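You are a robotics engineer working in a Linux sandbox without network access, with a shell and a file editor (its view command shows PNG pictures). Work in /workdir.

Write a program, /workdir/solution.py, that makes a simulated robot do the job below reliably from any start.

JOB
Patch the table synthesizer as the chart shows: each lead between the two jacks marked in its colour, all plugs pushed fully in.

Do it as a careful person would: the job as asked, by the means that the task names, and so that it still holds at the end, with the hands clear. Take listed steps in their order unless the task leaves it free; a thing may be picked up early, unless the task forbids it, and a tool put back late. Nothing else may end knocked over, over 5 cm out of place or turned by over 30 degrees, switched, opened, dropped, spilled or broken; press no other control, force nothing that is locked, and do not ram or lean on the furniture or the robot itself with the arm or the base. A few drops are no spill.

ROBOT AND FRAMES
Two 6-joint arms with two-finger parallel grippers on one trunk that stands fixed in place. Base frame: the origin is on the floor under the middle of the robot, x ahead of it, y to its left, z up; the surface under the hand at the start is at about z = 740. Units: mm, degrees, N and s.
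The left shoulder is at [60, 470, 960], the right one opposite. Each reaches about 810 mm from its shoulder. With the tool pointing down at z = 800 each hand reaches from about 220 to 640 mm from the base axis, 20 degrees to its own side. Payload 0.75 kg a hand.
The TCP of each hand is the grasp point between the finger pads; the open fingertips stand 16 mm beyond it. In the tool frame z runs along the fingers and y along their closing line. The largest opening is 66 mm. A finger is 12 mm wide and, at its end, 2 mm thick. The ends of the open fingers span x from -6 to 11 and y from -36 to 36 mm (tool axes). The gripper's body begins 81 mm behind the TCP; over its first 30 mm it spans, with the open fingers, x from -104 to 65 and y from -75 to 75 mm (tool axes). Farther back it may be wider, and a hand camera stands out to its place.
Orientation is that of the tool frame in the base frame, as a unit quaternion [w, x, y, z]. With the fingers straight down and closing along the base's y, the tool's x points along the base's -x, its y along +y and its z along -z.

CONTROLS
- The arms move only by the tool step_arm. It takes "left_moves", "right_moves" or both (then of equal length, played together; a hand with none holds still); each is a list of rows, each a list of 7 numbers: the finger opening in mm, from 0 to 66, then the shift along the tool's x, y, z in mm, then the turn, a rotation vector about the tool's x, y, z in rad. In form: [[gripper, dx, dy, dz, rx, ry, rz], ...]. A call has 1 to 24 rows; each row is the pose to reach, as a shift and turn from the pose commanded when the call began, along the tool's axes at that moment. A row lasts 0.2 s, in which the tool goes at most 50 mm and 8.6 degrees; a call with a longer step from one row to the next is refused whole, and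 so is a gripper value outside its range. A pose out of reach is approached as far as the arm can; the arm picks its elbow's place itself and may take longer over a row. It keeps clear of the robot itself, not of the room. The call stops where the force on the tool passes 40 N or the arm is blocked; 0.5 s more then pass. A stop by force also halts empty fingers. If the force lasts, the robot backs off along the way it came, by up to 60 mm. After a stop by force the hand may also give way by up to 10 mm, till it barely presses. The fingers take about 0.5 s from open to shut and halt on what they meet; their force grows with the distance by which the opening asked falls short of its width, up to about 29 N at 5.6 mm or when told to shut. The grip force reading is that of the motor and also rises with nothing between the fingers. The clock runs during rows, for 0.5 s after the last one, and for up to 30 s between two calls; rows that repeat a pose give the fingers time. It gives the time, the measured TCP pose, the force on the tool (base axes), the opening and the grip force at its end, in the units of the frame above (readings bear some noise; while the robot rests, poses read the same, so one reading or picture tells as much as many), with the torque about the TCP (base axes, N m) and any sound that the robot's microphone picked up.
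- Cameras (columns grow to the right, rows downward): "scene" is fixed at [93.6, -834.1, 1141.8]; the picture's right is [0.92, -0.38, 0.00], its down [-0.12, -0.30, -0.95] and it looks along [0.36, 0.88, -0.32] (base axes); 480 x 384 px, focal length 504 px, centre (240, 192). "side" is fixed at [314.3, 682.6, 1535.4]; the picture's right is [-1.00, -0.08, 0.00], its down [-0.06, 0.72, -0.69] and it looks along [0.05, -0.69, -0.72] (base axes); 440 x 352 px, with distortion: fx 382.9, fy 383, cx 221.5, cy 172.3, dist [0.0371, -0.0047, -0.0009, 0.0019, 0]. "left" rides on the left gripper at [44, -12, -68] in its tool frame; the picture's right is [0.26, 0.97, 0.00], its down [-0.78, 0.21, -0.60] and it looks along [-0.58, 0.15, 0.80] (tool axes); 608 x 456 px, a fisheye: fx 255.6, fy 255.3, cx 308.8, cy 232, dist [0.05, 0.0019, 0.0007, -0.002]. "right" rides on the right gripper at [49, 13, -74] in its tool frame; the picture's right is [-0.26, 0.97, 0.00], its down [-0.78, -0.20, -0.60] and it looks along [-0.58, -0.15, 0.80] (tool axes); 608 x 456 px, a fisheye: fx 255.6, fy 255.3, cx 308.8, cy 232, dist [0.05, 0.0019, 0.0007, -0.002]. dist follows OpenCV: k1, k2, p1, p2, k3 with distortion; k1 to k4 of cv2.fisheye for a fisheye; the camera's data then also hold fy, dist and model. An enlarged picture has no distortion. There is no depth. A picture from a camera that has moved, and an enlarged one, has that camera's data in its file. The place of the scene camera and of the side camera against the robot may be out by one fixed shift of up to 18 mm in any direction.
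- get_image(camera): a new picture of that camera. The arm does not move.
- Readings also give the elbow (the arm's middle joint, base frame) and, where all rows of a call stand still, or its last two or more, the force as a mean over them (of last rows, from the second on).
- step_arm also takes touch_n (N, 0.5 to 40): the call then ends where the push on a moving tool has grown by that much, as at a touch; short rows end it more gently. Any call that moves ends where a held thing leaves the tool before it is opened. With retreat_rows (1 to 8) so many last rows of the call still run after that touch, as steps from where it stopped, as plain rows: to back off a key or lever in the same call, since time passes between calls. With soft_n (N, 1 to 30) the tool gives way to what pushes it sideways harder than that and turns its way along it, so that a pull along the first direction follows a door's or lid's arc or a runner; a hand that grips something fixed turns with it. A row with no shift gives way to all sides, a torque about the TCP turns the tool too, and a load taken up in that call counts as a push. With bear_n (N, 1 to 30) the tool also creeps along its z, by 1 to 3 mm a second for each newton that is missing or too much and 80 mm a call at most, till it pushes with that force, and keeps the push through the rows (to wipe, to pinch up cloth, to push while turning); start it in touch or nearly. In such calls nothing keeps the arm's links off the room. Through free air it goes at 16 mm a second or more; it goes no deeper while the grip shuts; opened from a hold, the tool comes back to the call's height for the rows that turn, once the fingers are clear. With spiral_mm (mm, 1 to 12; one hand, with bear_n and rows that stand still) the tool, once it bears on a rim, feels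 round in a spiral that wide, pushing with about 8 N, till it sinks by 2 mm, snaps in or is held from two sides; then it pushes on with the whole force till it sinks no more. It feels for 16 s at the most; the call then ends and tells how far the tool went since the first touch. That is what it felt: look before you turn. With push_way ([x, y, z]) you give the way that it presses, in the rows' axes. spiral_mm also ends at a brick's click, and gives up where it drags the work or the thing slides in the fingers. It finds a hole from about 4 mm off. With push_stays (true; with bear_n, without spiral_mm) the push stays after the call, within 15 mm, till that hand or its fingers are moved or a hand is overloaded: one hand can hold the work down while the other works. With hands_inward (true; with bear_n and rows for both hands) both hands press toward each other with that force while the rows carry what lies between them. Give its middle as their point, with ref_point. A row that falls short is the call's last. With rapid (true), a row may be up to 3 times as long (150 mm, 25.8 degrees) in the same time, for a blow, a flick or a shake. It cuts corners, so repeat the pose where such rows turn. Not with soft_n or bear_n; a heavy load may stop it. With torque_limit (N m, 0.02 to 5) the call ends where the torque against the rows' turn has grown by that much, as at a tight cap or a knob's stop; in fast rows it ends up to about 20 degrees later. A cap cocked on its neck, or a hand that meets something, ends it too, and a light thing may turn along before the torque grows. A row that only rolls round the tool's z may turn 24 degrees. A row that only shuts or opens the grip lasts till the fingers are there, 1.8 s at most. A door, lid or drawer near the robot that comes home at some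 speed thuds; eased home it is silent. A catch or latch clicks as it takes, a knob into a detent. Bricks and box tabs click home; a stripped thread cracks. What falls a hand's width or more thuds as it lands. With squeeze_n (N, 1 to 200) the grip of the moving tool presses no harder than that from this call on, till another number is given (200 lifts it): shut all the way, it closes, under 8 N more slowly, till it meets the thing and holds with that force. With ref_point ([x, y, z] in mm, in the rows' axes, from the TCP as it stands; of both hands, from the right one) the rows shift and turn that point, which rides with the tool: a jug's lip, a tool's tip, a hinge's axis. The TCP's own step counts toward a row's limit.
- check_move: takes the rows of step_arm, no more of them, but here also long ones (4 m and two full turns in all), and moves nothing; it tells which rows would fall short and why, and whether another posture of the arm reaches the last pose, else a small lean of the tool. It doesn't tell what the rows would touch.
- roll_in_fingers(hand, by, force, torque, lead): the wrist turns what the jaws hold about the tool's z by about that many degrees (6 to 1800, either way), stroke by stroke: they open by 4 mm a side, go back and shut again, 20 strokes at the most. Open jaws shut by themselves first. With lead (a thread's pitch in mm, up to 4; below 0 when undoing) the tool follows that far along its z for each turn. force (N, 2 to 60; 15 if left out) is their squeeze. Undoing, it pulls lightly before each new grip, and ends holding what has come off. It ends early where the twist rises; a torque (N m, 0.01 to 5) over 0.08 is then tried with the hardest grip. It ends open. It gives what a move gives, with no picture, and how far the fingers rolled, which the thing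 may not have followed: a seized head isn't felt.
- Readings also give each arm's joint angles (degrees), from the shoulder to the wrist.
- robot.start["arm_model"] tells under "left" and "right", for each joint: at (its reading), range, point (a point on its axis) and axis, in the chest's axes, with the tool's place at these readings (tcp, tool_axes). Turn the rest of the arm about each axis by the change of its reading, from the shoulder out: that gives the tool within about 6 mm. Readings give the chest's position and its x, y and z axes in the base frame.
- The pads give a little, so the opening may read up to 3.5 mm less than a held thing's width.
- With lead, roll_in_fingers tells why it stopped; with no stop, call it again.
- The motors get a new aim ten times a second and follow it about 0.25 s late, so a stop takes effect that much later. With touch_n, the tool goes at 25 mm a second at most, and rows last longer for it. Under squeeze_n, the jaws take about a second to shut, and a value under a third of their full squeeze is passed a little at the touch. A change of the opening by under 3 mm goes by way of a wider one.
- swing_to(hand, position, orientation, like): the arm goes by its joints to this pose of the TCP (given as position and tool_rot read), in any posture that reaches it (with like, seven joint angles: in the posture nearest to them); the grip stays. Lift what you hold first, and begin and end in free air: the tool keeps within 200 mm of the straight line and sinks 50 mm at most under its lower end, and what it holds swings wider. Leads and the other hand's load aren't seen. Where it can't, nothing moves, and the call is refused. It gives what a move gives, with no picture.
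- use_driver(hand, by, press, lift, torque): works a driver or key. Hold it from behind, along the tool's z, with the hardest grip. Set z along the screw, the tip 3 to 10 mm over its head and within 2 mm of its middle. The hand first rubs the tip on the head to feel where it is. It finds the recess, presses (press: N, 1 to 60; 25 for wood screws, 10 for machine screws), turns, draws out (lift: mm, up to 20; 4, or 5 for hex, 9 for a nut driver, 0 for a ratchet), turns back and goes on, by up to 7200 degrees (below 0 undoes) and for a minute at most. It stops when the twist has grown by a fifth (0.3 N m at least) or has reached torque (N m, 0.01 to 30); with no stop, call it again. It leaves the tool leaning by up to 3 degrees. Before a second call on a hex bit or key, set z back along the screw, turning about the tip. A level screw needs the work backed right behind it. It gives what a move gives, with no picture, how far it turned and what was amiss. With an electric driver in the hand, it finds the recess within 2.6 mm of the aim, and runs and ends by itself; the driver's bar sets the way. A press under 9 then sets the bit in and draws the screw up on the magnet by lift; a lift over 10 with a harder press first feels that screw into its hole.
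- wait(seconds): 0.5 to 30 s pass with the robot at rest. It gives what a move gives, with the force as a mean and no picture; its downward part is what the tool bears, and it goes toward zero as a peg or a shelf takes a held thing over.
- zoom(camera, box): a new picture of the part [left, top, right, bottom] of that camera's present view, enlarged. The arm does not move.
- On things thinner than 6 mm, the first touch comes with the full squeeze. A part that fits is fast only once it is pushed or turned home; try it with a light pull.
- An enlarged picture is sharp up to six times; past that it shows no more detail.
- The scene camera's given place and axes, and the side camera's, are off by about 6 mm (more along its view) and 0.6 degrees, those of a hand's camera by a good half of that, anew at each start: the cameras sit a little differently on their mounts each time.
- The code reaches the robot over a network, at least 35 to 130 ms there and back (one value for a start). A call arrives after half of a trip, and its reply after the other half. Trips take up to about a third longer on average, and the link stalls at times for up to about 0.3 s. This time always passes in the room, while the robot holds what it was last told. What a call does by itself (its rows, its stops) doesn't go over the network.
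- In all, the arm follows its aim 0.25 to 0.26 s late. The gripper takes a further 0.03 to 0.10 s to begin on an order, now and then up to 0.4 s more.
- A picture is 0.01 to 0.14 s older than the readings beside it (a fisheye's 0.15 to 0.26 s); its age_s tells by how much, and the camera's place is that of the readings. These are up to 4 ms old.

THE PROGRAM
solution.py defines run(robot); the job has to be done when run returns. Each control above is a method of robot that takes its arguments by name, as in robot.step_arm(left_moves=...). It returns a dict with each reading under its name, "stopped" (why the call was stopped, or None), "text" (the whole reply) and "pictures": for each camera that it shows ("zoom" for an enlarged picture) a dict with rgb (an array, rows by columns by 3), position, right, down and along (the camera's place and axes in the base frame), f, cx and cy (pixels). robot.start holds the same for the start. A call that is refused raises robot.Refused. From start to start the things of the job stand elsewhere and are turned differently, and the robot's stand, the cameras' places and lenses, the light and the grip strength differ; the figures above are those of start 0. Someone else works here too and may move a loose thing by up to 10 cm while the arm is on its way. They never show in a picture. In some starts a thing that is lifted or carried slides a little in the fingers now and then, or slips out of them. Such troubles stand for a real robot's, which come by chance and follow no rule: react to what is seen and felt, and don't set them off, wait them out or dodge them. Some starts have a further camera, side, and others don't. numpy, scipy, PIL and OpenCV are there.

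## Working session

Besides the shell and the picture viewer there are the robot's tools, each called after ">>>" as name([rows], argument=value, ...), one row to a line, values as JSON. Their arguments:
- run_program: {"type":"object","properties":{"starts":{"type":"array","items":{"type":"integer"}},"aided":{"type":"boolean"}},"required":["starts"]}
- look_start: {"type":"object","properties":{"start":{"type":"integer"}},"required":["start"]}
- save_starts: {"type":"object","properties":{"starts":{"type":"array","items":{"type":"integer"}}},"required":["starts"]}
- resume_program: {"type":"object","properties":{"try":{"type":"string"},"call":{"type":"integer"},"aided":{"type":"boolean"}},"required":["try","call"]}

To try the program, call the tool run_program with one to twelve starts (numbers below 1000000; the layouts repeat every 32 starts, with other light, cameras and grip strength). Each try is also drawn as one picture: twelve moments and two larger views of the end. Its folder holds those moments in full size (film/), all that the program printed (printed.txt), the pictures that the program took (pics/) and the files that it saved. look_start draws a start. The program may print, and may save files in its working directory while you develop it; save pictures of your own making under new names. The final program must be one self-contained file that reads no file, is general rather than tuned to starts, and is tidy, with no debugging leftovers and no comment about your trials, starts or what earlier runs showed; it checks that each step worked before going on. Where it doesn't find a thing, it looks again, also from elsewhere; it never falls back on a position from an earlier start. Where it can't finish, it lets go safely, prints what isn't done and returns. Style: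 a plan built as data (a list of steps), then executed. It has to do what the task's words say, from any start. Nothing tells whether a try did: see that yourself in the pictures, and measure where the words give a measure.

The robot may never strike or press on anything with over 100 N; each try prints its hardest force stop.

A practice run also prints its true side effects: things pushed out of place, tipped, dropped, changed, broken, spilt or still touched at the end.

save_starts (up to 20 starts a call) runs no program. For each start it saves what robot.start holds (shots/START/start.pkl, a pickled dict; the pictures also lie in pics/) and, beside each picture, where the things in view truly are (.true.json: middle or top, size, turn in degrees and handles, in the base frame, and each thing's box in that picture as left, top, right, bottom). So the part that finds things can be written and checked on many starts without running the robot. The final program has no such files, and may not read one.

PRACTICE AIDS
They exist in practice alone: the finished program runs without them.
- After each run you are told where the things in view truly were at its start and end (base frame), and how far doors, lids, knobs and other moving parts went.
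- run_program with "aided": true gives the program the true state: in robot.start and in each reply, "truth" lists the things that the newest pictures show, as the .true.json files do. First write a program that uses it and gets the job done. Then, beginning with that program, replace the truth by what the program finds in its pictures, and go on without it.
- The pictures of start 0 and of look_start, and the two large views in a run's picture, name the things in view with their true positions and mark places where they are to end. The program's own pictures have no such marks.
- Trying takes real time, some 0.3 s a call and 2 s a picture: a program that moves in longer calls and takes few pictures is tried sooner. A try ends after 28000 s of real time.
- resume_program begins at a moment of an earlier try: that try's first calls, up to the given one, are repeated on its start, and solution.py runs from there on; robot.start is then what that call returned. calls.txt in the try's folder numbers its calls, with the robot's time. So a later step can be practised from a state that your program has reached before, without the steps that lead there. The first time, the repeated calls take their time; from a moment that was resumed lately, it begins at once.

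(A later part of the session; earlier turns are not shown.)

View /workdir/view/b.png

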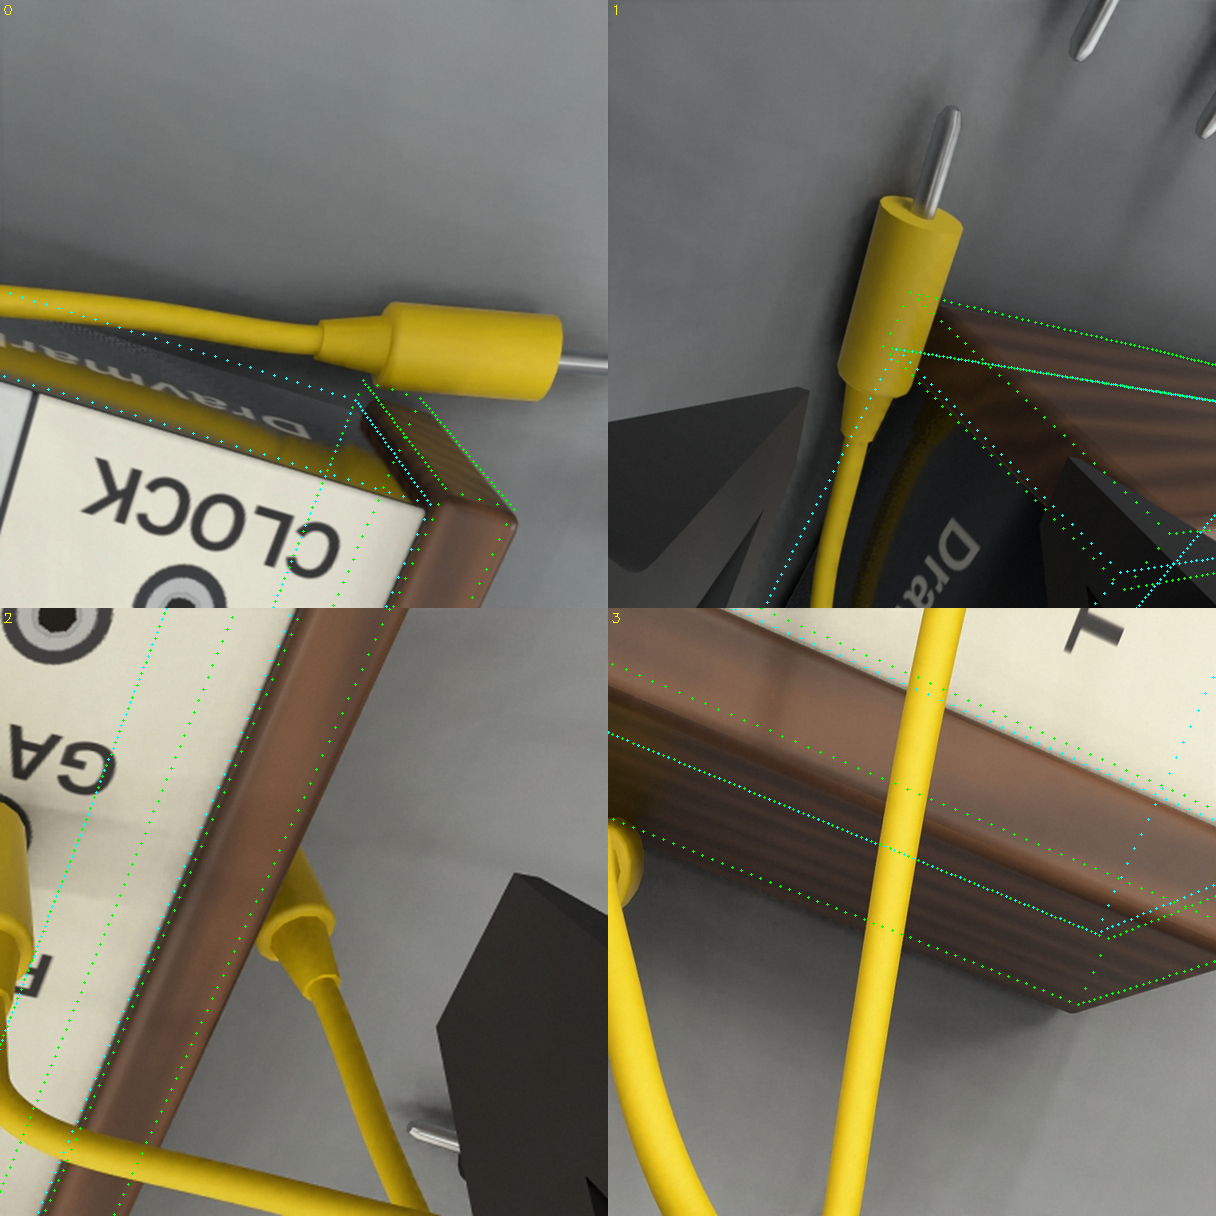

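View /workdir/view/a.png

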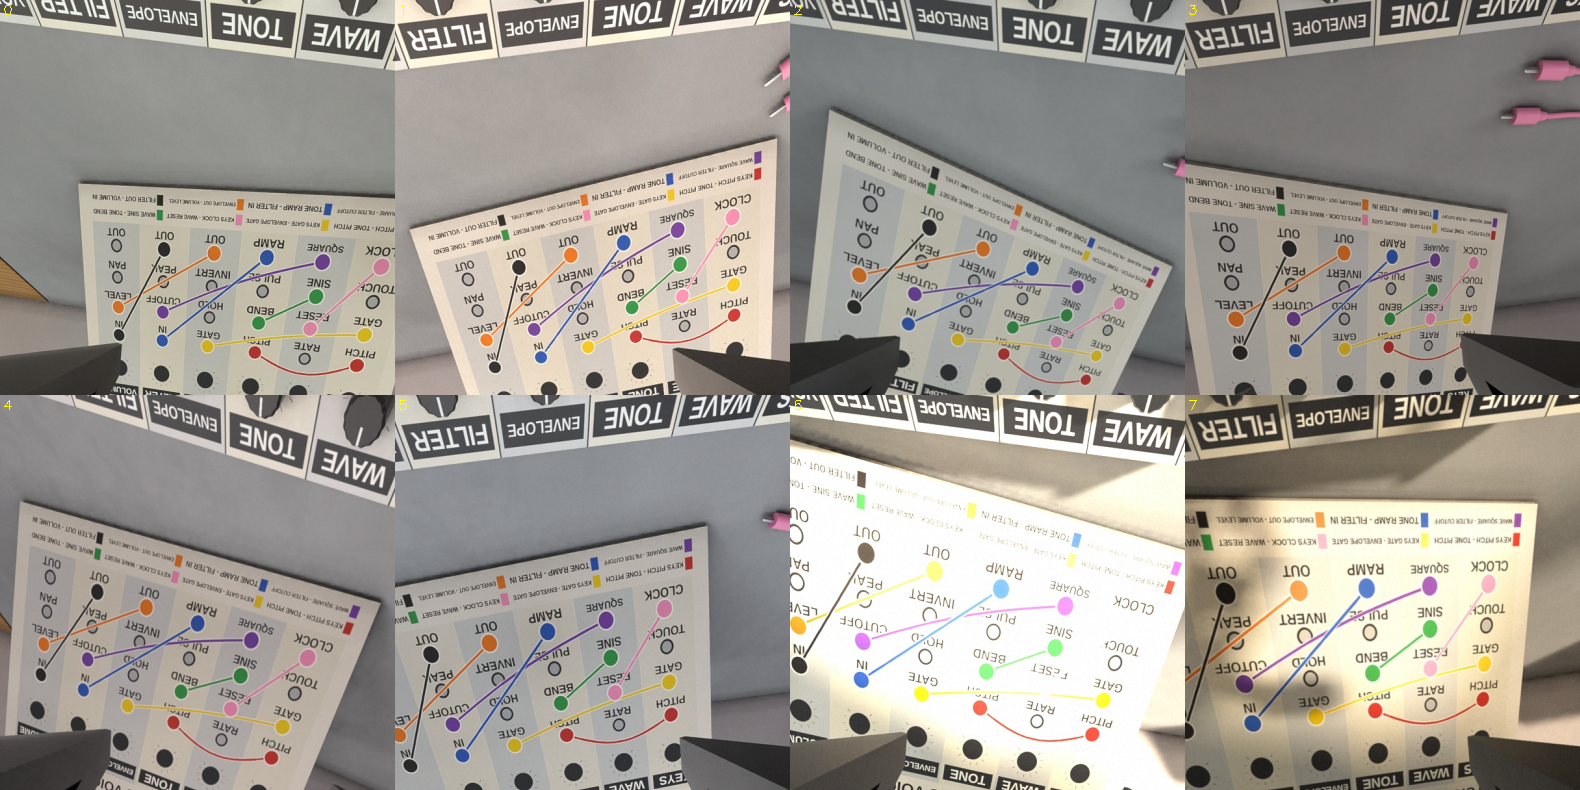

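```bash
cd /workdir && wc -l src/* dev/*.py && cat src/00_head* src/10_geometry* src/12_search* src/15_outline* src/20_panel*
```

```text
    8 src/00_head.py
  142 src/10_geometry.py
   15 src/12_search.py
   47 src/15_outline.py
  124 src/20_panel.py
   38 src/25_gripper.py
  133 src/30_plug.py
   28 src/32_held.py
   72 src/40_arm.py
  155 src/50_hand.py
  114 src/60_bench.py
  285 src/70_job.py
   24 dev/cal1.py
   33 dev/cal2.py
   36 dev/cal3.py
   62 dev/dbg.py
   55 dev/e1.py
   30 dev/e2.py
   22 dev/e3.py
   57 dev/e_common.py
   22 dev/f1.py
   38 dev/fing.py
   29 dev/fing2.py
   52 dev/geo0.py
   28 dev/kfit.py
   13 dev/kin0.py
   15 dev/lagfit.py
    8 dev/lagfit2.py
   10 dev/lagfit3.py
   24 dev/lagfit4.py
   44 dev/lib0.py
   17 dev/load.py
   15 dev/mont.py
    6 dev/parse.py
   27 dev/show.py
   14 dev/t2.py
   21 dev/t3.py
   33 dev/t4.py
   16 dev/t5.py
   17 dev/t_find.py
 1929 total
import copy

import cv2
import numpy as np
from scipy.spatial.transform import Rotation

cv2.setNumThreads(1)

# ---------------------------------------------------------------- geometry

UP = np.array([0.0, 0.0, 1.0])


def unit(v):
    v = np.asarray(v, float)
    return v / (np.linalg.norm(v, axis=-1, keepdims=True) + 1e-12)


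def norm(v):
    return np.linalg.norm(v, axis=-1)


def skew(v):
    """Cross-product matrices of one vector or of many."""
    v = np.asarray(v, float)
    m = np.zeros(v.shape + (3,))
    m[..., 2, 1], m[..., 0, 2], m[..., 1, 0] = v[..., 0], v[..., 1], v[..., 2]
    return m - np.swapaxes(m, -1, -2)


def turn(vector):
    """The rotation matrix of a rotation vector."""
    return cv2.Rodrigues(np.array(vector, float))[0]


def turn_vector(matrix):
    return Rotation.from_matrix(matrix).as_rotvec()


def angle_between(a, b):
    return np.degrees(np.arccos(np.clip(np.sum(unit(a) * unit(b), -1), -1, 1)))


def heading(degrees):
    return np.array([np.cos(np.radians(degrees)), np.sin(np.radians(degrees)), 0.0])


class Pose:
    """A rigid placement: axes (as columns) and origin."""

    def __init__(self, axes=np.eye(3), origin=(0, 0, 0)):
        self.R = np.array(axes, float)
        self.p = np.array(origin, float)

    def __matmul__(self, other):
        return Pose(self.R @ other.R, self.R @ other.p + self.p)

    def __call__(self, points):
        return np.asarray(points, float) @ self.R.T + self.p

    def inverse(self):
        return Pose(self.R.T, -self.R.T @ self.p)

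    def shifted(self, by):
        return Pose(self.R, self.p + by)

    def nudged(self, twist):
        """Shifted by twist[:3] and turned about its own origin by twist[3:]."""
        return Pose(turn(twist[3:]) @ self.R, self.p + twist[:3])

    def twist_to(self, other):
        return np.r_[other.p - self.p, turn_vector(other.R @ self.R.T)]


class View:
    """A picture, its lens and the pose of its camera."""

    def __init__(self, picture, pose=None):
        self.rgb = picture["rgb"]
        self.focal = np.array([picture["f"], picture.get("fy", picture["f"])])
        self.centre = np.array([picture["cx"], picture["cy"]]) - 0.5
        self.fisheye = picture.get("model") == "fisheye"
        self.dist = picture.get("dist", np.zeros(4))
        axes = np.column_stack([picture["right"], picture["down"], picture["along"]])
        self.told = Pose(Rotation.from_matrix(axes).as_matrix(), picture["position"])
        self.pose = pose or self.told

    def _bend(self, t):
        k, t2 = self.dist, t * t
        if self.fisheye:
            return 1 + t2 * (k[0] + t2 * (k[1] + t2 * (k[2] + t2 * k[3])))
        return 1 + t2 * (k[0] + t2 * k[1])

    def project(self, points):
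        d = (np.asarray(points, float) - self.pose.p) @ self.pose.R
        r = np.hypot(d[..., 0], d[..., 1]) + 1e-9
        t = np.minimum(np.arctan2(r, d[..., 2]), 1.5)
        if not self.fisheye:
            t = np.minimum(np.tan(t), 3)
        return self.centre + self.focal * d[..., :2] * (t * self._bend(t) / r)[..., None]

    def bearings(self, pixels):
        """Unit rays through these pixels, in the camera's axes."""
        n = (np.asarray(pixels, float) - self.centre) / self.focal
        t = r = norm(n)[..., None] + 1e-9
        for _ in range(6):
            t = r / self._bend(t)
        if not self.fisheye:
            t = np.arctan(t)
        return np.concatenate([n / r * np.sin(t), np.cos(t)], -1)

    def on_level(self, pixels, z):
        """Where the rays through these pixels meet the level z."""
        rays = self.bearings(pixels) @ self.pose.R.T
        return self.pose.p + rays * (z - self.pose.p[2]) / np.minimum(rays[..., 2:], -1e-3)

    def shows(self, pixels, margin=2):
        size = np.array(self.rgb.shape[1::-1])
        inside = np.all((pixels >= margin) & (pixels <= size - 1 - margin), -1)
        if self.fisheye:
            inside &= norm(pixels - self.centre) < 0.49 * size[0] - margin
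        return inside


def sample(image, pixels):
    """The image's values at any array of pixel positions."""
    pixels = np.asarray(pixels, np.float32)
    flat = pixels.reshape(-1, pixels.shape[-2] if pixels.ndim > 1 else 1, 2)
    out = cv2.remap(image, flat, None, cv2.INTER_LINEAR, borderMode=cv2.BORDER_REPLICATE)
    return out.reshape(pixels.shape[:-1] + image.shape[2:])


def level_grid(x_range, y_range, z, step):
    xs, ys = np.arange(*x_range, step), np.arange(*y_range, step)
    return np.stack(np.broadcast_arrays(xs[:, None], ys[None], float(z)), -1)


def peaks(score, floor, spacing):
    """Local maxima of a score map as (row, column) to a fraction of a cell, and their scores."""
    top = (score == cv2.dilate(score, np.ones((spacing, spacing)))) & (score > floor)
    top[[0, -1]] = top[:, [0, -1]] = False
    r, c = np.nonzero(top)

    def vertex(before, after):
        return 0.5 * (after - before) / np.maximum(2 * score[r, c] - before - after, 1e-6)

    return np.column_stack([r + vertex(score[r - 1, c], score[r + 1, c]),
                            c + vertex(score[r, c - 1], score[r, c + 1])]), score[r, c]


def scatter(mean, spread, count):
    return mean + spread * np.random.default_rng(1).normal(size=(count, len(mean)))


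def evolve(score, guesses, tolerances, brood):
    """Breeds guesses toward the best score(guesses, tolerance) as the tolerance shrinks."""
    rng = np.random.default_rng(0)
    for stage, tolerance in enumerate(tolerances):
        scores = score(guesses, tolerance)
        best = guesses[np.argsort(-scores)[:brood // (stage + 3)]]
        a, b, c = best[rng.integers(len(best), size=(3, brood))]
        guesses = np.r_[best, a + (b - c) * rng.uniform(0.1, 0.8, (brood, 1))]
    return best[:4].mean(0), scores.max()


def slopes_of(function, values, steps):
    """How the function's outputs change with each of the values."""
    base = function(values)
    return np.stack([(function(values + step) - base) / step.sum() for step in np.diag(steps)], -1)


def contrast(field, pairs, tolerance):
    """How much higher the field is so many mm inside each outline than outside it. NaN is unseen.

    An outline is made of pairs of pixels: a point on it and one that lies 1 mm outside.
    """
    points, outward = pairs[..., 0, :], (pairs[..., 1, :] - pairs[..., 0, :]) * tolerance
    return np.nan_to_num(sample(field, points - outward) - sample(field, points + outward), nan=0.2).mean(-1)


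def find_edges(field, pairs, reach):
    """How far outward of each point (in pixels) the field drops most, and by how much."""
    shape, pairs = pairs.shape[:-2], pairs.reshape(-1, 2, 2)
    outward = pairs[:, 1] - pairs[:, 0]
    step = np.maximum(0.5, norm(outward) * reach / 10)[:, None]
    places = np.arange(-15, 16)
    profile = sample(field, pairs[:, :1] + unit(outward)[:, None] * (step * places)[..., None])
    drop = np.nan_to_num(profile[:, :-6] + profile[:, 1:-5] + profile[:, 2:-4]
                         - profile[:, 4:-2] - profile[:, 5:-1] - profile[:, 6:]) / 3
    offsets, rows = step * places[3:-3], np.arange(len(pairs))
    nearness = np.exp(-0.7 * (offsets / (1 + reach * norm(outward)[:, None])) ** 2)
    best = 1 + np.argmax((drop * nearness)[:, 1:-1], 1)
    before, top, after = drop[rows, best - 1], drop[rows, best], drop[rows, best + 1]
    vertex = np.clip(0.5 * (after - before) / np.maximum(2 * top - before - after, 1e-4), -1, 1)
    return (offsets[rows, best] + vertex * step[:, 0]).reshape(shape), top.reshape(shape)


def fit_outline(outline, field, starts, spread, reaches):
    """From each start, fits values so that outline(values) lies on the field's edges."""
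    information, values = np.diag(1 / np.square(spread)), starts
    for reach in reaches:
        pairs = outline(values)
        outward = pairs[..., 1, :] - pairs[..., 0, :]
        offsets, drops = find_edges(field, pairs, reach)
        slopes = slopes_of(lambda v: np.sum(outline(v)[..., 0, :] * unit(outward), -1), values, np.multiply(spread, 1e-3))
        weights = np.clip(3 * drops - 0.4, 0, 1) / (0.5 + (norm(outward) * reach / 5) ** 2 + offsets ** 2)
        weighted = np.swapaxes(slopes * weights[..., None], -1, -2)
        pull = weighted @ offsets[..., None] + information @ (starts - values)[..., None]
        values = values + np.linalg.solve(information + weighted @ slopes, pull)[..., 0]
    return values


# ---------------------------------------------------------------- the synthesizer
# All work is done in the panel's frame: the origin is the middle of the jack field on the
# panel's face, x points to the knobs, y to the left and z up.

COLUMNS, ROWS = 6, 4
JACKS = np.array([[(1.5 - row) * 32, (2.5 - column) * 56, 0.0]
                  for column in range(COLUMNS) for row in range(ROWS)])
KNOBS = JACKS[::ROWS] + [39, 0, 0]
TABLE, FRONT, BACK, FLANK = -55.5, -71.0, 124.0, 182.0


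def ground_under(points):
    x, y = points[..., 0], points[..., 1]
    return np.where((x > FRONT) & (x < BACK) & (np.abs(y) < FLANK), 0, TABLE)


def ring_template(step, radii, shades, blur):
    n = int(radii[-1] / step)
    r = np.hypot(*np.mgrid[-4 * n - 1.5:4 * n + 2, -4 * n - 1.5:4 * n + 2]) * step / 4
    fine = np.float32(np.r_[shades, shades[-1]][np.searchsorted(radii, r)])
    return cv2.GaussianBlur(cv2.resize(fine, None, fx=0.25, fy=0.25, interpolation=cv2.INTER_AREA), (0, 0), blur / step)


def find_rings(view, margin, step):
    """Bearings and match scores of all that looks like a jack's printed ring near the panel."""
    grid = level_grid((-57 - margin, 57 + margin), (-149 - margin, 149 + margin), 0, step)
    grey = cv2.cvtColor(view.rgb, cv2.COLOR_RGB2GRAY).astype(np.float32)
    pixels = view.project(grid)
    flat = sample(cv2.GaussianBlur(grey, (0, 0), 0.7), pixels)
    flat[::2, ::2] += 4  # keeps blank areas from matching by chance
    template = ring_template(step, (2, 3.9, 6.3, 8), (0.5, 0.7, 0, 1), 0.5)
    score = cv2.matchTemplate(flat, template, cv2.TM_CCOEFF_NORMED)
    cells, scores = peaks(score, 0.55, int(9 / step))
    points = grid[0, 0] + np.c_[(cells + len(template) // 2) * step, np.zeros(len(cells))]
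    whole = view.shows(view.project(points[:, None] + [7 * heading(a) for a in range(0, 360, 60)])).all(1)
    return unit(view.pose.inverse()(points[whole])), scores[whole]


def bearing_model(camera, points):
    """Bearings of the points from the camera, and how they change as the camera is nudged."""
    offsets = points - camera.p
    rays = unit(offsets)
    across = (np.eye(3) - rays[:, :, None] * rays[:, None]) / norm(offsets)[:, None, None]
    return rays @ camera.R, camera.R.T @ np.concatenate([-across, skew(rays)], 2)


def fit_camera(camera, guess, information, points, bearings, noise, rounds):
    """The camera pose that best explains the bearings, its covariance and its squared misfit."""
    for _ in range(rounds):
        expected, slopes = bearing_model(camera, points)
        misfit = (bearings - expected) / noise
        weights = 1 / (1 + norm(misfit) ** 2 / 9)
        rows = slopes.reshape(-1, 6) / noise
        weighted = rows.T * np.repeat(weights, 3)
        covariance = np.linalg.inv(information + weighted @ rows)
        camera = camera.nudged(covariance @ (weighted @ misfit.ravel() + information @ camera.twist_to(guess)))
    off = camera.twist_to(guess)
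    misfit = norm(bearings - bearing_model(camera, points)[0]) / noise
    return camera, covariance, off @ information @ off + np.sum(np.minimum(misfit ** 2, 25))


def match_lattice(points, bearings, scores, guess, covariance, noise=0.004):
    """Pairs seen marks with lattice points, growing from single pairs outward.

    Gives the best camera pose, its pairs (point, mark) and its lead over the next best reading.
    """
    information = np.linalg.inv(covariance)

    def gates(camera, spread):
        expected, slopes = bearing_model(camera, points)
        spreads = slopes @ spread @ np.swapaxes(slopes, 1, 2) + noise ** 2 * np.eye(3)
        offs = bearings[None] - expected[:, None]
        spreads = spreads + 0.01 * expected[:, :, None] * expected[:, None]
        return np.sum(offs @ np.linalg.inv(spreads) * offs, -1), np.log(np.linalg.det(spreads))

    first = gates(guess, covariance)[0]
    readings, tried = [(0.0, guess, [])], set()
    for mark in np.argsort(-scores)[:3]:
        for point in np.nonzero(first[:, mark] < 20)[0]:
            if (point, mark) in tried:
                continue
            pairs, camera = [(point, mark)], guess
            while True:
                used, marks = np.transpose(pairs)
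                camera, spread, misfit = fit_camera(camera, guess, information, points[used], bearings[marks],
                                                    noise * (4 if len(pairs) == 1 else 1), 4 if len(pairs) < 4 else 2)
                distance, size = gates(camera, spread)
                distance[used] = distance[:, marks] = np.inf
                cost = np.where(distance < 16, distance + size[:, None] - 15 * scores, np.inf)
                if not np.isfinite(cost.min()):
                    break
                pairs.append(np.unravel_index(np.argmin(cost), cost.shape))
            tried.update(pairs)
            readings.append((np.sum(24 * scores[marks] - 8) - misfit, camera, pairs))
    readings.sort(key=lambda reading: -reading[0])
    worth, camera, pairs = readings[0]
    rivals = [other[0] for other in readings[1:] if len(set(other[2]) & set(pairs)) <= len(pairs) // 2]
    return camera, pairs, worth - max(rivals + [0])


def locate_camera(view, covariance):
    """Corrects view.pose by the jacks that the picture shows; gives the new covariance or None."""
    guess, information = view.pose, np.linalg.inv(covariance)
    doubt = np.sqrt(covariance[0, 0] + covariance[1, 1] + guess.p[2] ** 2 * (covariance[3, 3] + covariance[4, 4]))
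    bearings, scores = find_rings(view, min(10 + 3 * doubt, 220), 0.8)
    needed = 1 if doubt < 3 else 3 if doubt < 30 else 6
    if len(scores) < needed:
        return None
    camera, pairs, lead = match_lattice(JACKS, bearings, scores, guess, covariance)
    if len(pairs) < needed or lead < 5:
        return None
    view.pose = camera
    bearings, scores = find_rings(view, 2, 0.5)
    spots = view.on_level(view.project(camera(bearings)), 0)
    gaps = norm(spots[:, None] - JACKS)
    good = (gaps.min(1) < 2.5) & (scores > min(0.7, np.sort(np.r_[0, 0, 0, 0, scores])[-4] - 0.01))
    if good.sum() < needed:
        view.pose = guess
        return None
    view.free_jacks = gaps.argmin(1)[good]
    view.pose, covariance, view.misfit = fit_camera(camera, guess, information, JACKS[view.free_jacks], bearings[good], 0.001, 8)
    return covariance
```

```bash
cd /workdir && cat src/25_gripper* src/30_plug* src/32_held*
```

```text
# ---------------------------------------------------------------- the gripper's shape (tool axes)

GRIP = np.array([3.0, 0.0, 11.0])  # where the axis of a held plug passes between the pads
HINGE = np.array([8.3, 0.0, 11.0])  # the point about which a lightly held plug turns when its tail is pushed up
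# The edges of a fingertip that the hand's camera sees; y counts from the pad outward.
FINGER_EDGES = np.array([[[12.8, 14.6, -9], [8.3, 2, 16]], [[8, 0, 16], [-1.55, 0, 16]],
                         [[-1.55, 0, 16], [-10.8, 2.5, -9]]])
# A finger as tapered blocks, each given by its two end faces: z, the range of x, the range of y.
FINGER = [[(16, -1.55, 8.2, 0, 2), (-35, -20.5, 18, 5.1, 27.5)],
          [(-35, -21, 24, 5.1, 30), (-72, -31, 30, 6, 34)]]
# The rest of the hand as balls (x, y, z, radius): its rail, its bracket and its wrist.
HOUSING = np.array([(x, y, -91, 10) for x in (-22, 0, 22) for y in range(-68, 69, 17)]
                   + [(x, y, -100, 14) for x in (-50, -75, -98) for y in (-18, 18)] + [(0, 0, -150, 50), (0, 0, -220, 55)])


def corners(block):
    return np.array([(x, y, face[0]) for face in block for x in face[1:3] for y in face[3:]], float)


def finger_mask(view, tool, gap, sides=(1, -1)):
    """The pixels that the fingers cover."""
    mask = np.zeros(view.rgb.shape[:2], np.uint8)
    for side in sides:
        for block in FINGER:
            points = tool((corners(block) + [0, gap / 2, 0]) * [1, side, 1])
            pixels = view.project(np.linspace(points[:, None], points[None], 5).reshape(-1, 3))
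            cv2.fillConvexPoly(mask, cv2.convexHull(np.int32(pixels)), 1)
    return cv2.dilate(mask, np.ones((3, 3)), iterations=int(view.focal[0] / 120)) > 0


def hand_balls(gap, mount):
    """The whole hand as balls (x, y, z, radius); those of the fingers are mere points."""
    faces = np.r_[np.linspace(*FINGER[0], 8), np.linspace(*FINGER[1], 4)[1:]]
    fingers = [(x, side * (y + gap / 2), face[0], 0) for face in faces for x in np.linspace(*face[1:3], 3)
               for y in face[3:] for side in (1, -1)]
    return np.r_[fingers, HOUSING, [(*mount([0, 0, -7]), 16)]]


# ---------------------------------------------------------------- the plugs

# For each colour: the range of its hue in degrees, and the saturations at which it begins and is full.
PALETTE = {"red": (-8, 9, 0.15, 0.5), "orange": (16, 34, 0.35, 0.62), "yellow": (43, 75, 0.1, 0.4),
           "green": (105, 160, 0.12, 0.42), "blue": (200, 238, 0.2, 0.52), "purple": (255, 295, 0.1, 0.38),
           "pink": (305, 345, 0.05, 0.2)}
COLOURS = [*PALETTE, "black"]
BODY, RADIUS, PIN, TAIL = 13.0, 6.0, 27.0, 23.0  # from the body's middle to its ends, side, tip and tail


def balanced_hsv(rgb):
    """Hue, saturation and value after the picture's greys have been made neutral."""
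    some = rgb[::4, ::4].reshape(-1, 3).astype(np.float32) + 1
    greys = some[(some.max(1) > 70) & (some.max(1) < 250) & (some.min(1) > 0.7 * some.max(1))]
    cast = np.median(greys / greys.mean(1, keepdims=True), 0) if len(greys) > 300 else 1
    return cv2.cvtColor(cv2.GaussianBlur(np.float32(rgb / cast / 255), (0, 0), 0.7), cv2.COLOR_RGB2HSV)


def likeness(hsv, colour):
    """How much each pixel looks like a lead of this colour, from 0 to 1."""
    hue, saturation, value = np.moveaxis(hsv, -1, 0)
    if colour == "black":
        return np.clip((0.5 - value) / 0.25, 0, 1) * np.clip((0.14 - saturation * value) / 0.06, 0, 1)
    low, high, faint, full = PALETTE[colour]
    off = np.abs((hue - (low + high) / 2 + 180) % 360 - 180) - (high - low) / 2
    saturation = saturation * np.clip(value / 0.12, 0, 1)
    return np.clip(1 - off / 6, 0, 1) * np.clip((saturation - faint) / (full - faint), 0, 1)


def turned_outline(view, middle, axis, sides, rims):
    """The outline of a turned part, as pairs of pixels: a point on it and one 1 mm outside.

    Sides are (place along the axis, radius); rims also tell which way they face and at what angles to sample.
    """
    middle, axis = middle[..., None, :], unit(axis)[..., None, :]
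    sight = middle - view.pose.p
    side = unit(np.cross(axis, sight))
    across, forward = np.cross(side, axis), np.cross(unit(sight), side)
    along, radii = np.transpose(sides)[..., None]
    points = [middle + axis * along + side * radii * sign for sign in (1, -1)]
    normals = [side * sign + 0 * along for sign in (1, -1)]
    for place, radius, facing, degrees in rims:
        cos, sin = np.cos(np.radians(degrees))[:, None], np.sin(np.radians(degrees))[:, None]
        slant = np.sum(unit(sight + axis * place) * axis, -1, keepdims=True)
        points.append(middle + axis * place + radius * (side * cos - across * sin * facing * np.sign(slant)))
        normals.append(unit(side * cos * np.abs(slant) + forward * sin * facing))
    points, normals = np.concatenate(points, -2), np.concatenate(normals, -2)
    return view.project(np.stack([points, points + normals], -2))


def coloured_outline(view, middle, axis):
    sides = [(a, RADIUS) for a in np.linspace(-11, 11, 7)] + [(-16, 3.6), (-19, 3.15), (-22, 2.75), (-26, 2), (-29, 2)]
    rims = [(BODY, RADIUS, 1, (20, 32, 45, 58, 122, 135, 148, 160)), (-12.3, RADIUS, -1, (20, 30, 40, 140, 150, 160))]
    return turned_outline(view, middle, axis, sides, rims)


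def fine_outline(view, middle, axis):
    """The outline of a plug so near that its pin and the steps of its body show."""
    sides = ([(a, 1.75) for a in np.linspace(17, 24.5, 7)] + [(26, 1.3)] + [(a, RADIUS) for a in np.linspace(-11, 12, 10)]
             + [(a, 5.82 + 0.14 * a) for a in np.linspace(-22, -16, 5)])
    rims = [(PIN, 0.9, 1, (50, 75, 105, 130)), (BODY, RADIUS, 1, (20, 30, 40, 50, 60, 120, 130, 140, 150, 160)),
            (-12.3, RADIUS, -1, (15, 25, 35, 45, 135, 145, 155, 165)), (-TAIL, 2.6, -1, (25, 155))]
    return turned_outline(view, middle, axis, sides, rims)


class Plug:
    """A plug's place: the middle of its body and the direction of its pin."""

    def __init__(self, middle, axis, support=0.0):
        self.middle, self.axis, self.support = np.array(middle, float), unit(axis), support

    def at(self, along):
        return self.middle + np.multiply.outer(along, self.axis)


def unrest(middles, axes):
    """How unlikely it is that plugs rest like this: sunk in, afloat or with the pin raised."""
    ends = middles[..., None, :] + np.array([[-BODY], [BODY], [PIN]]) * axes[..., None, :]
    radii = np.array([RADIUS, RADIUS, 1]) * np.hypot(axes[..., :1], axes[..., 1:2])
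    height = np.min(ends[..., 2] - radii - ground_under(ends), -1)
    return 0.06 * np.tanh(np.abs(height) / 20) + 0.2 * np.maximum(axes[..., 2], 0) ** 2


def plug_of(values):
    """The middle and the axis of plugs given as x, y, z, bearing and dip."""
    bearing, dip = values[..., 3], values[..., 4]
    return values[..., :3], np.stack([np.cos(bearing) * np.cos(dip), np.sin(bearing) * np.cos(dip), -np.sin(dip)], -1)


def spot_plugs(view, field, plausible):
    """For each thick spot of the field at a plausible place, the likeliest first: guesses at a plug there."""
    thickness = cv2.distanceTransform(np.uint8(np.nan_to_num(field) > 0.5), cv2.DIST_L2, 5)
    cells, radii = peaks(cv2.GaussianBlur(thickness, (0, 0), 1), 1.8, 7)
    spots = view.on_level(cells[:, ::-1], RADIUS)
    spots = np.where(ground_under(spots)[:, None] < 0, view.on_level(cells[:, ::-1], TABLE + RADIUS), spots)
    sizes = (radii + 0.5) * norm(spots - view.pose.p) / view.focal[0]
    dips, bearings, along = np.meshgrid((0, 0.4, 0.8, 1.2), np.arange(24) * np.pi / 12, (-7, 0, 7), indexing="ij")
    found = []
    for index in np.argsort(np.abs(sizes - 6.5)):
        spot, sight = spots[index], spots[index] - view.pose.p
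        if not (3.8 < sizes[index] < 15 and plausible(spot)) or any(norm(spot - other[1]) < 8 for other in found):
            continue
        guesses = np.stack(np.broadcast_arrays(*spot, bearings, dips), -1)
        guesses[..., :3] += along[..., None] * plug_of(guesses)[1] + 18 * dips[..., None] * sight / sight[2]
        guesses = guesses.reshape(4, 72, 5)
        scores = contrast(field, coloured_outline(view, *plug_of(guesses)), 2.5)
        ahead = np.cos(guesses[..., 3] - guesses[0, np.argmax(scores.max(0)), 3]) > 0
        best = [guesses[range(4), np.argmax(scores + 9 * half, 1)] for half in (ahead, ~ahead)]
        found.append((scores.max(), spot, np.concatenate(best)))
        if len(found) == 25:
            break
    return [(spot, guesses) for score, spot, guesses in sorted(found, key=lambda f: -f[0]) if score > 0.38]


def find_plugs(view, field, plausible):
    """The loose plugs that the field of an enlarged picture shows, the surest first."""
    def outline(values):
        return coloured_outline(view, *plug_of(values))

    starts = [guesses for _, guesses in spot_plugs(view, field, plausible)[:5]]
    if not starts:
        return []
    values = fit_outline(outline, field, np.concatenate(starts), [20, 20, 20, 0.4, 0.25], (5, 4, 3, 2, 1.5, 1, 0.7, 0.5))
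    supports = contrast(field, outline(values), 0.35) - unrest(*plug_of(values))
    plugs = []
    for index in np.argsort(-supports):
        middle, axis = plug_of(values[index])
        apart = [norm(np.cross(plug.at([-8, 0, 8]) - middle, unit(middle - view.pose.p))).min() > 8 for plug in plugs]
        if supports[index] > 0.4 and all(apart):
            plugs.append(Plug(middle, axis, supports[index]))
    return plugs


def sharpness(view, pairs, tolerance):
    """How clearly the picture has an edge within so many mm of each outline, from 0 to 1."""
    points, outward = pairs[..., 0, :], (pairs[..., 1, :] - pairs[..., 0, :]) * tolerance
    image = cv2.GaussianBlur(np.sqrt(np.float32(view.rgb) / 255), (0, 0), 0.7 * np.median(norm(outward[0])))
    change = norm(sample(image, points + outward) - sample(image, points - outward))
    return np.mean(change / (change + 0.1), -1)


def find_held_plug(view, mount, slant, doubt):
    """The plug between the fingers, in tool axes, if it stands about `slant` degrees off the tool's z."""
    view = copy.copy(view)
    view.pose = mount
    mean, spread = np.array([-6, 0.5, 0, np.radians(slant), 0]), np.array([3, 2, 0.4, np.radians(doubt), 0.02])

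    def unpack(values):
        along, off, aside, angle, wobble = np.moveaxis(values, -1, 0)
        sin, cos = np.sin(angle), np.cos(angle)
        middle = HINGE + np.stack([along * sin + off * cos, aside, along * cos - off * sin], -1)
        return middle, np.stack([sin, wobble, cos], -1)

    def score(guesses, tolerance):
        oddness = norm((guesses - mean) / spread) ** 2
        return sharpness(view, fine_outline(view, *unpack(guesses)), tolerance) - 0.002 * oddness

    values, support = evolve(score, scatter(mean, spread, 3000), np.geomspace(0.6, 0.1, 11), 500)
    return Plug(*unpack(values), support)
```

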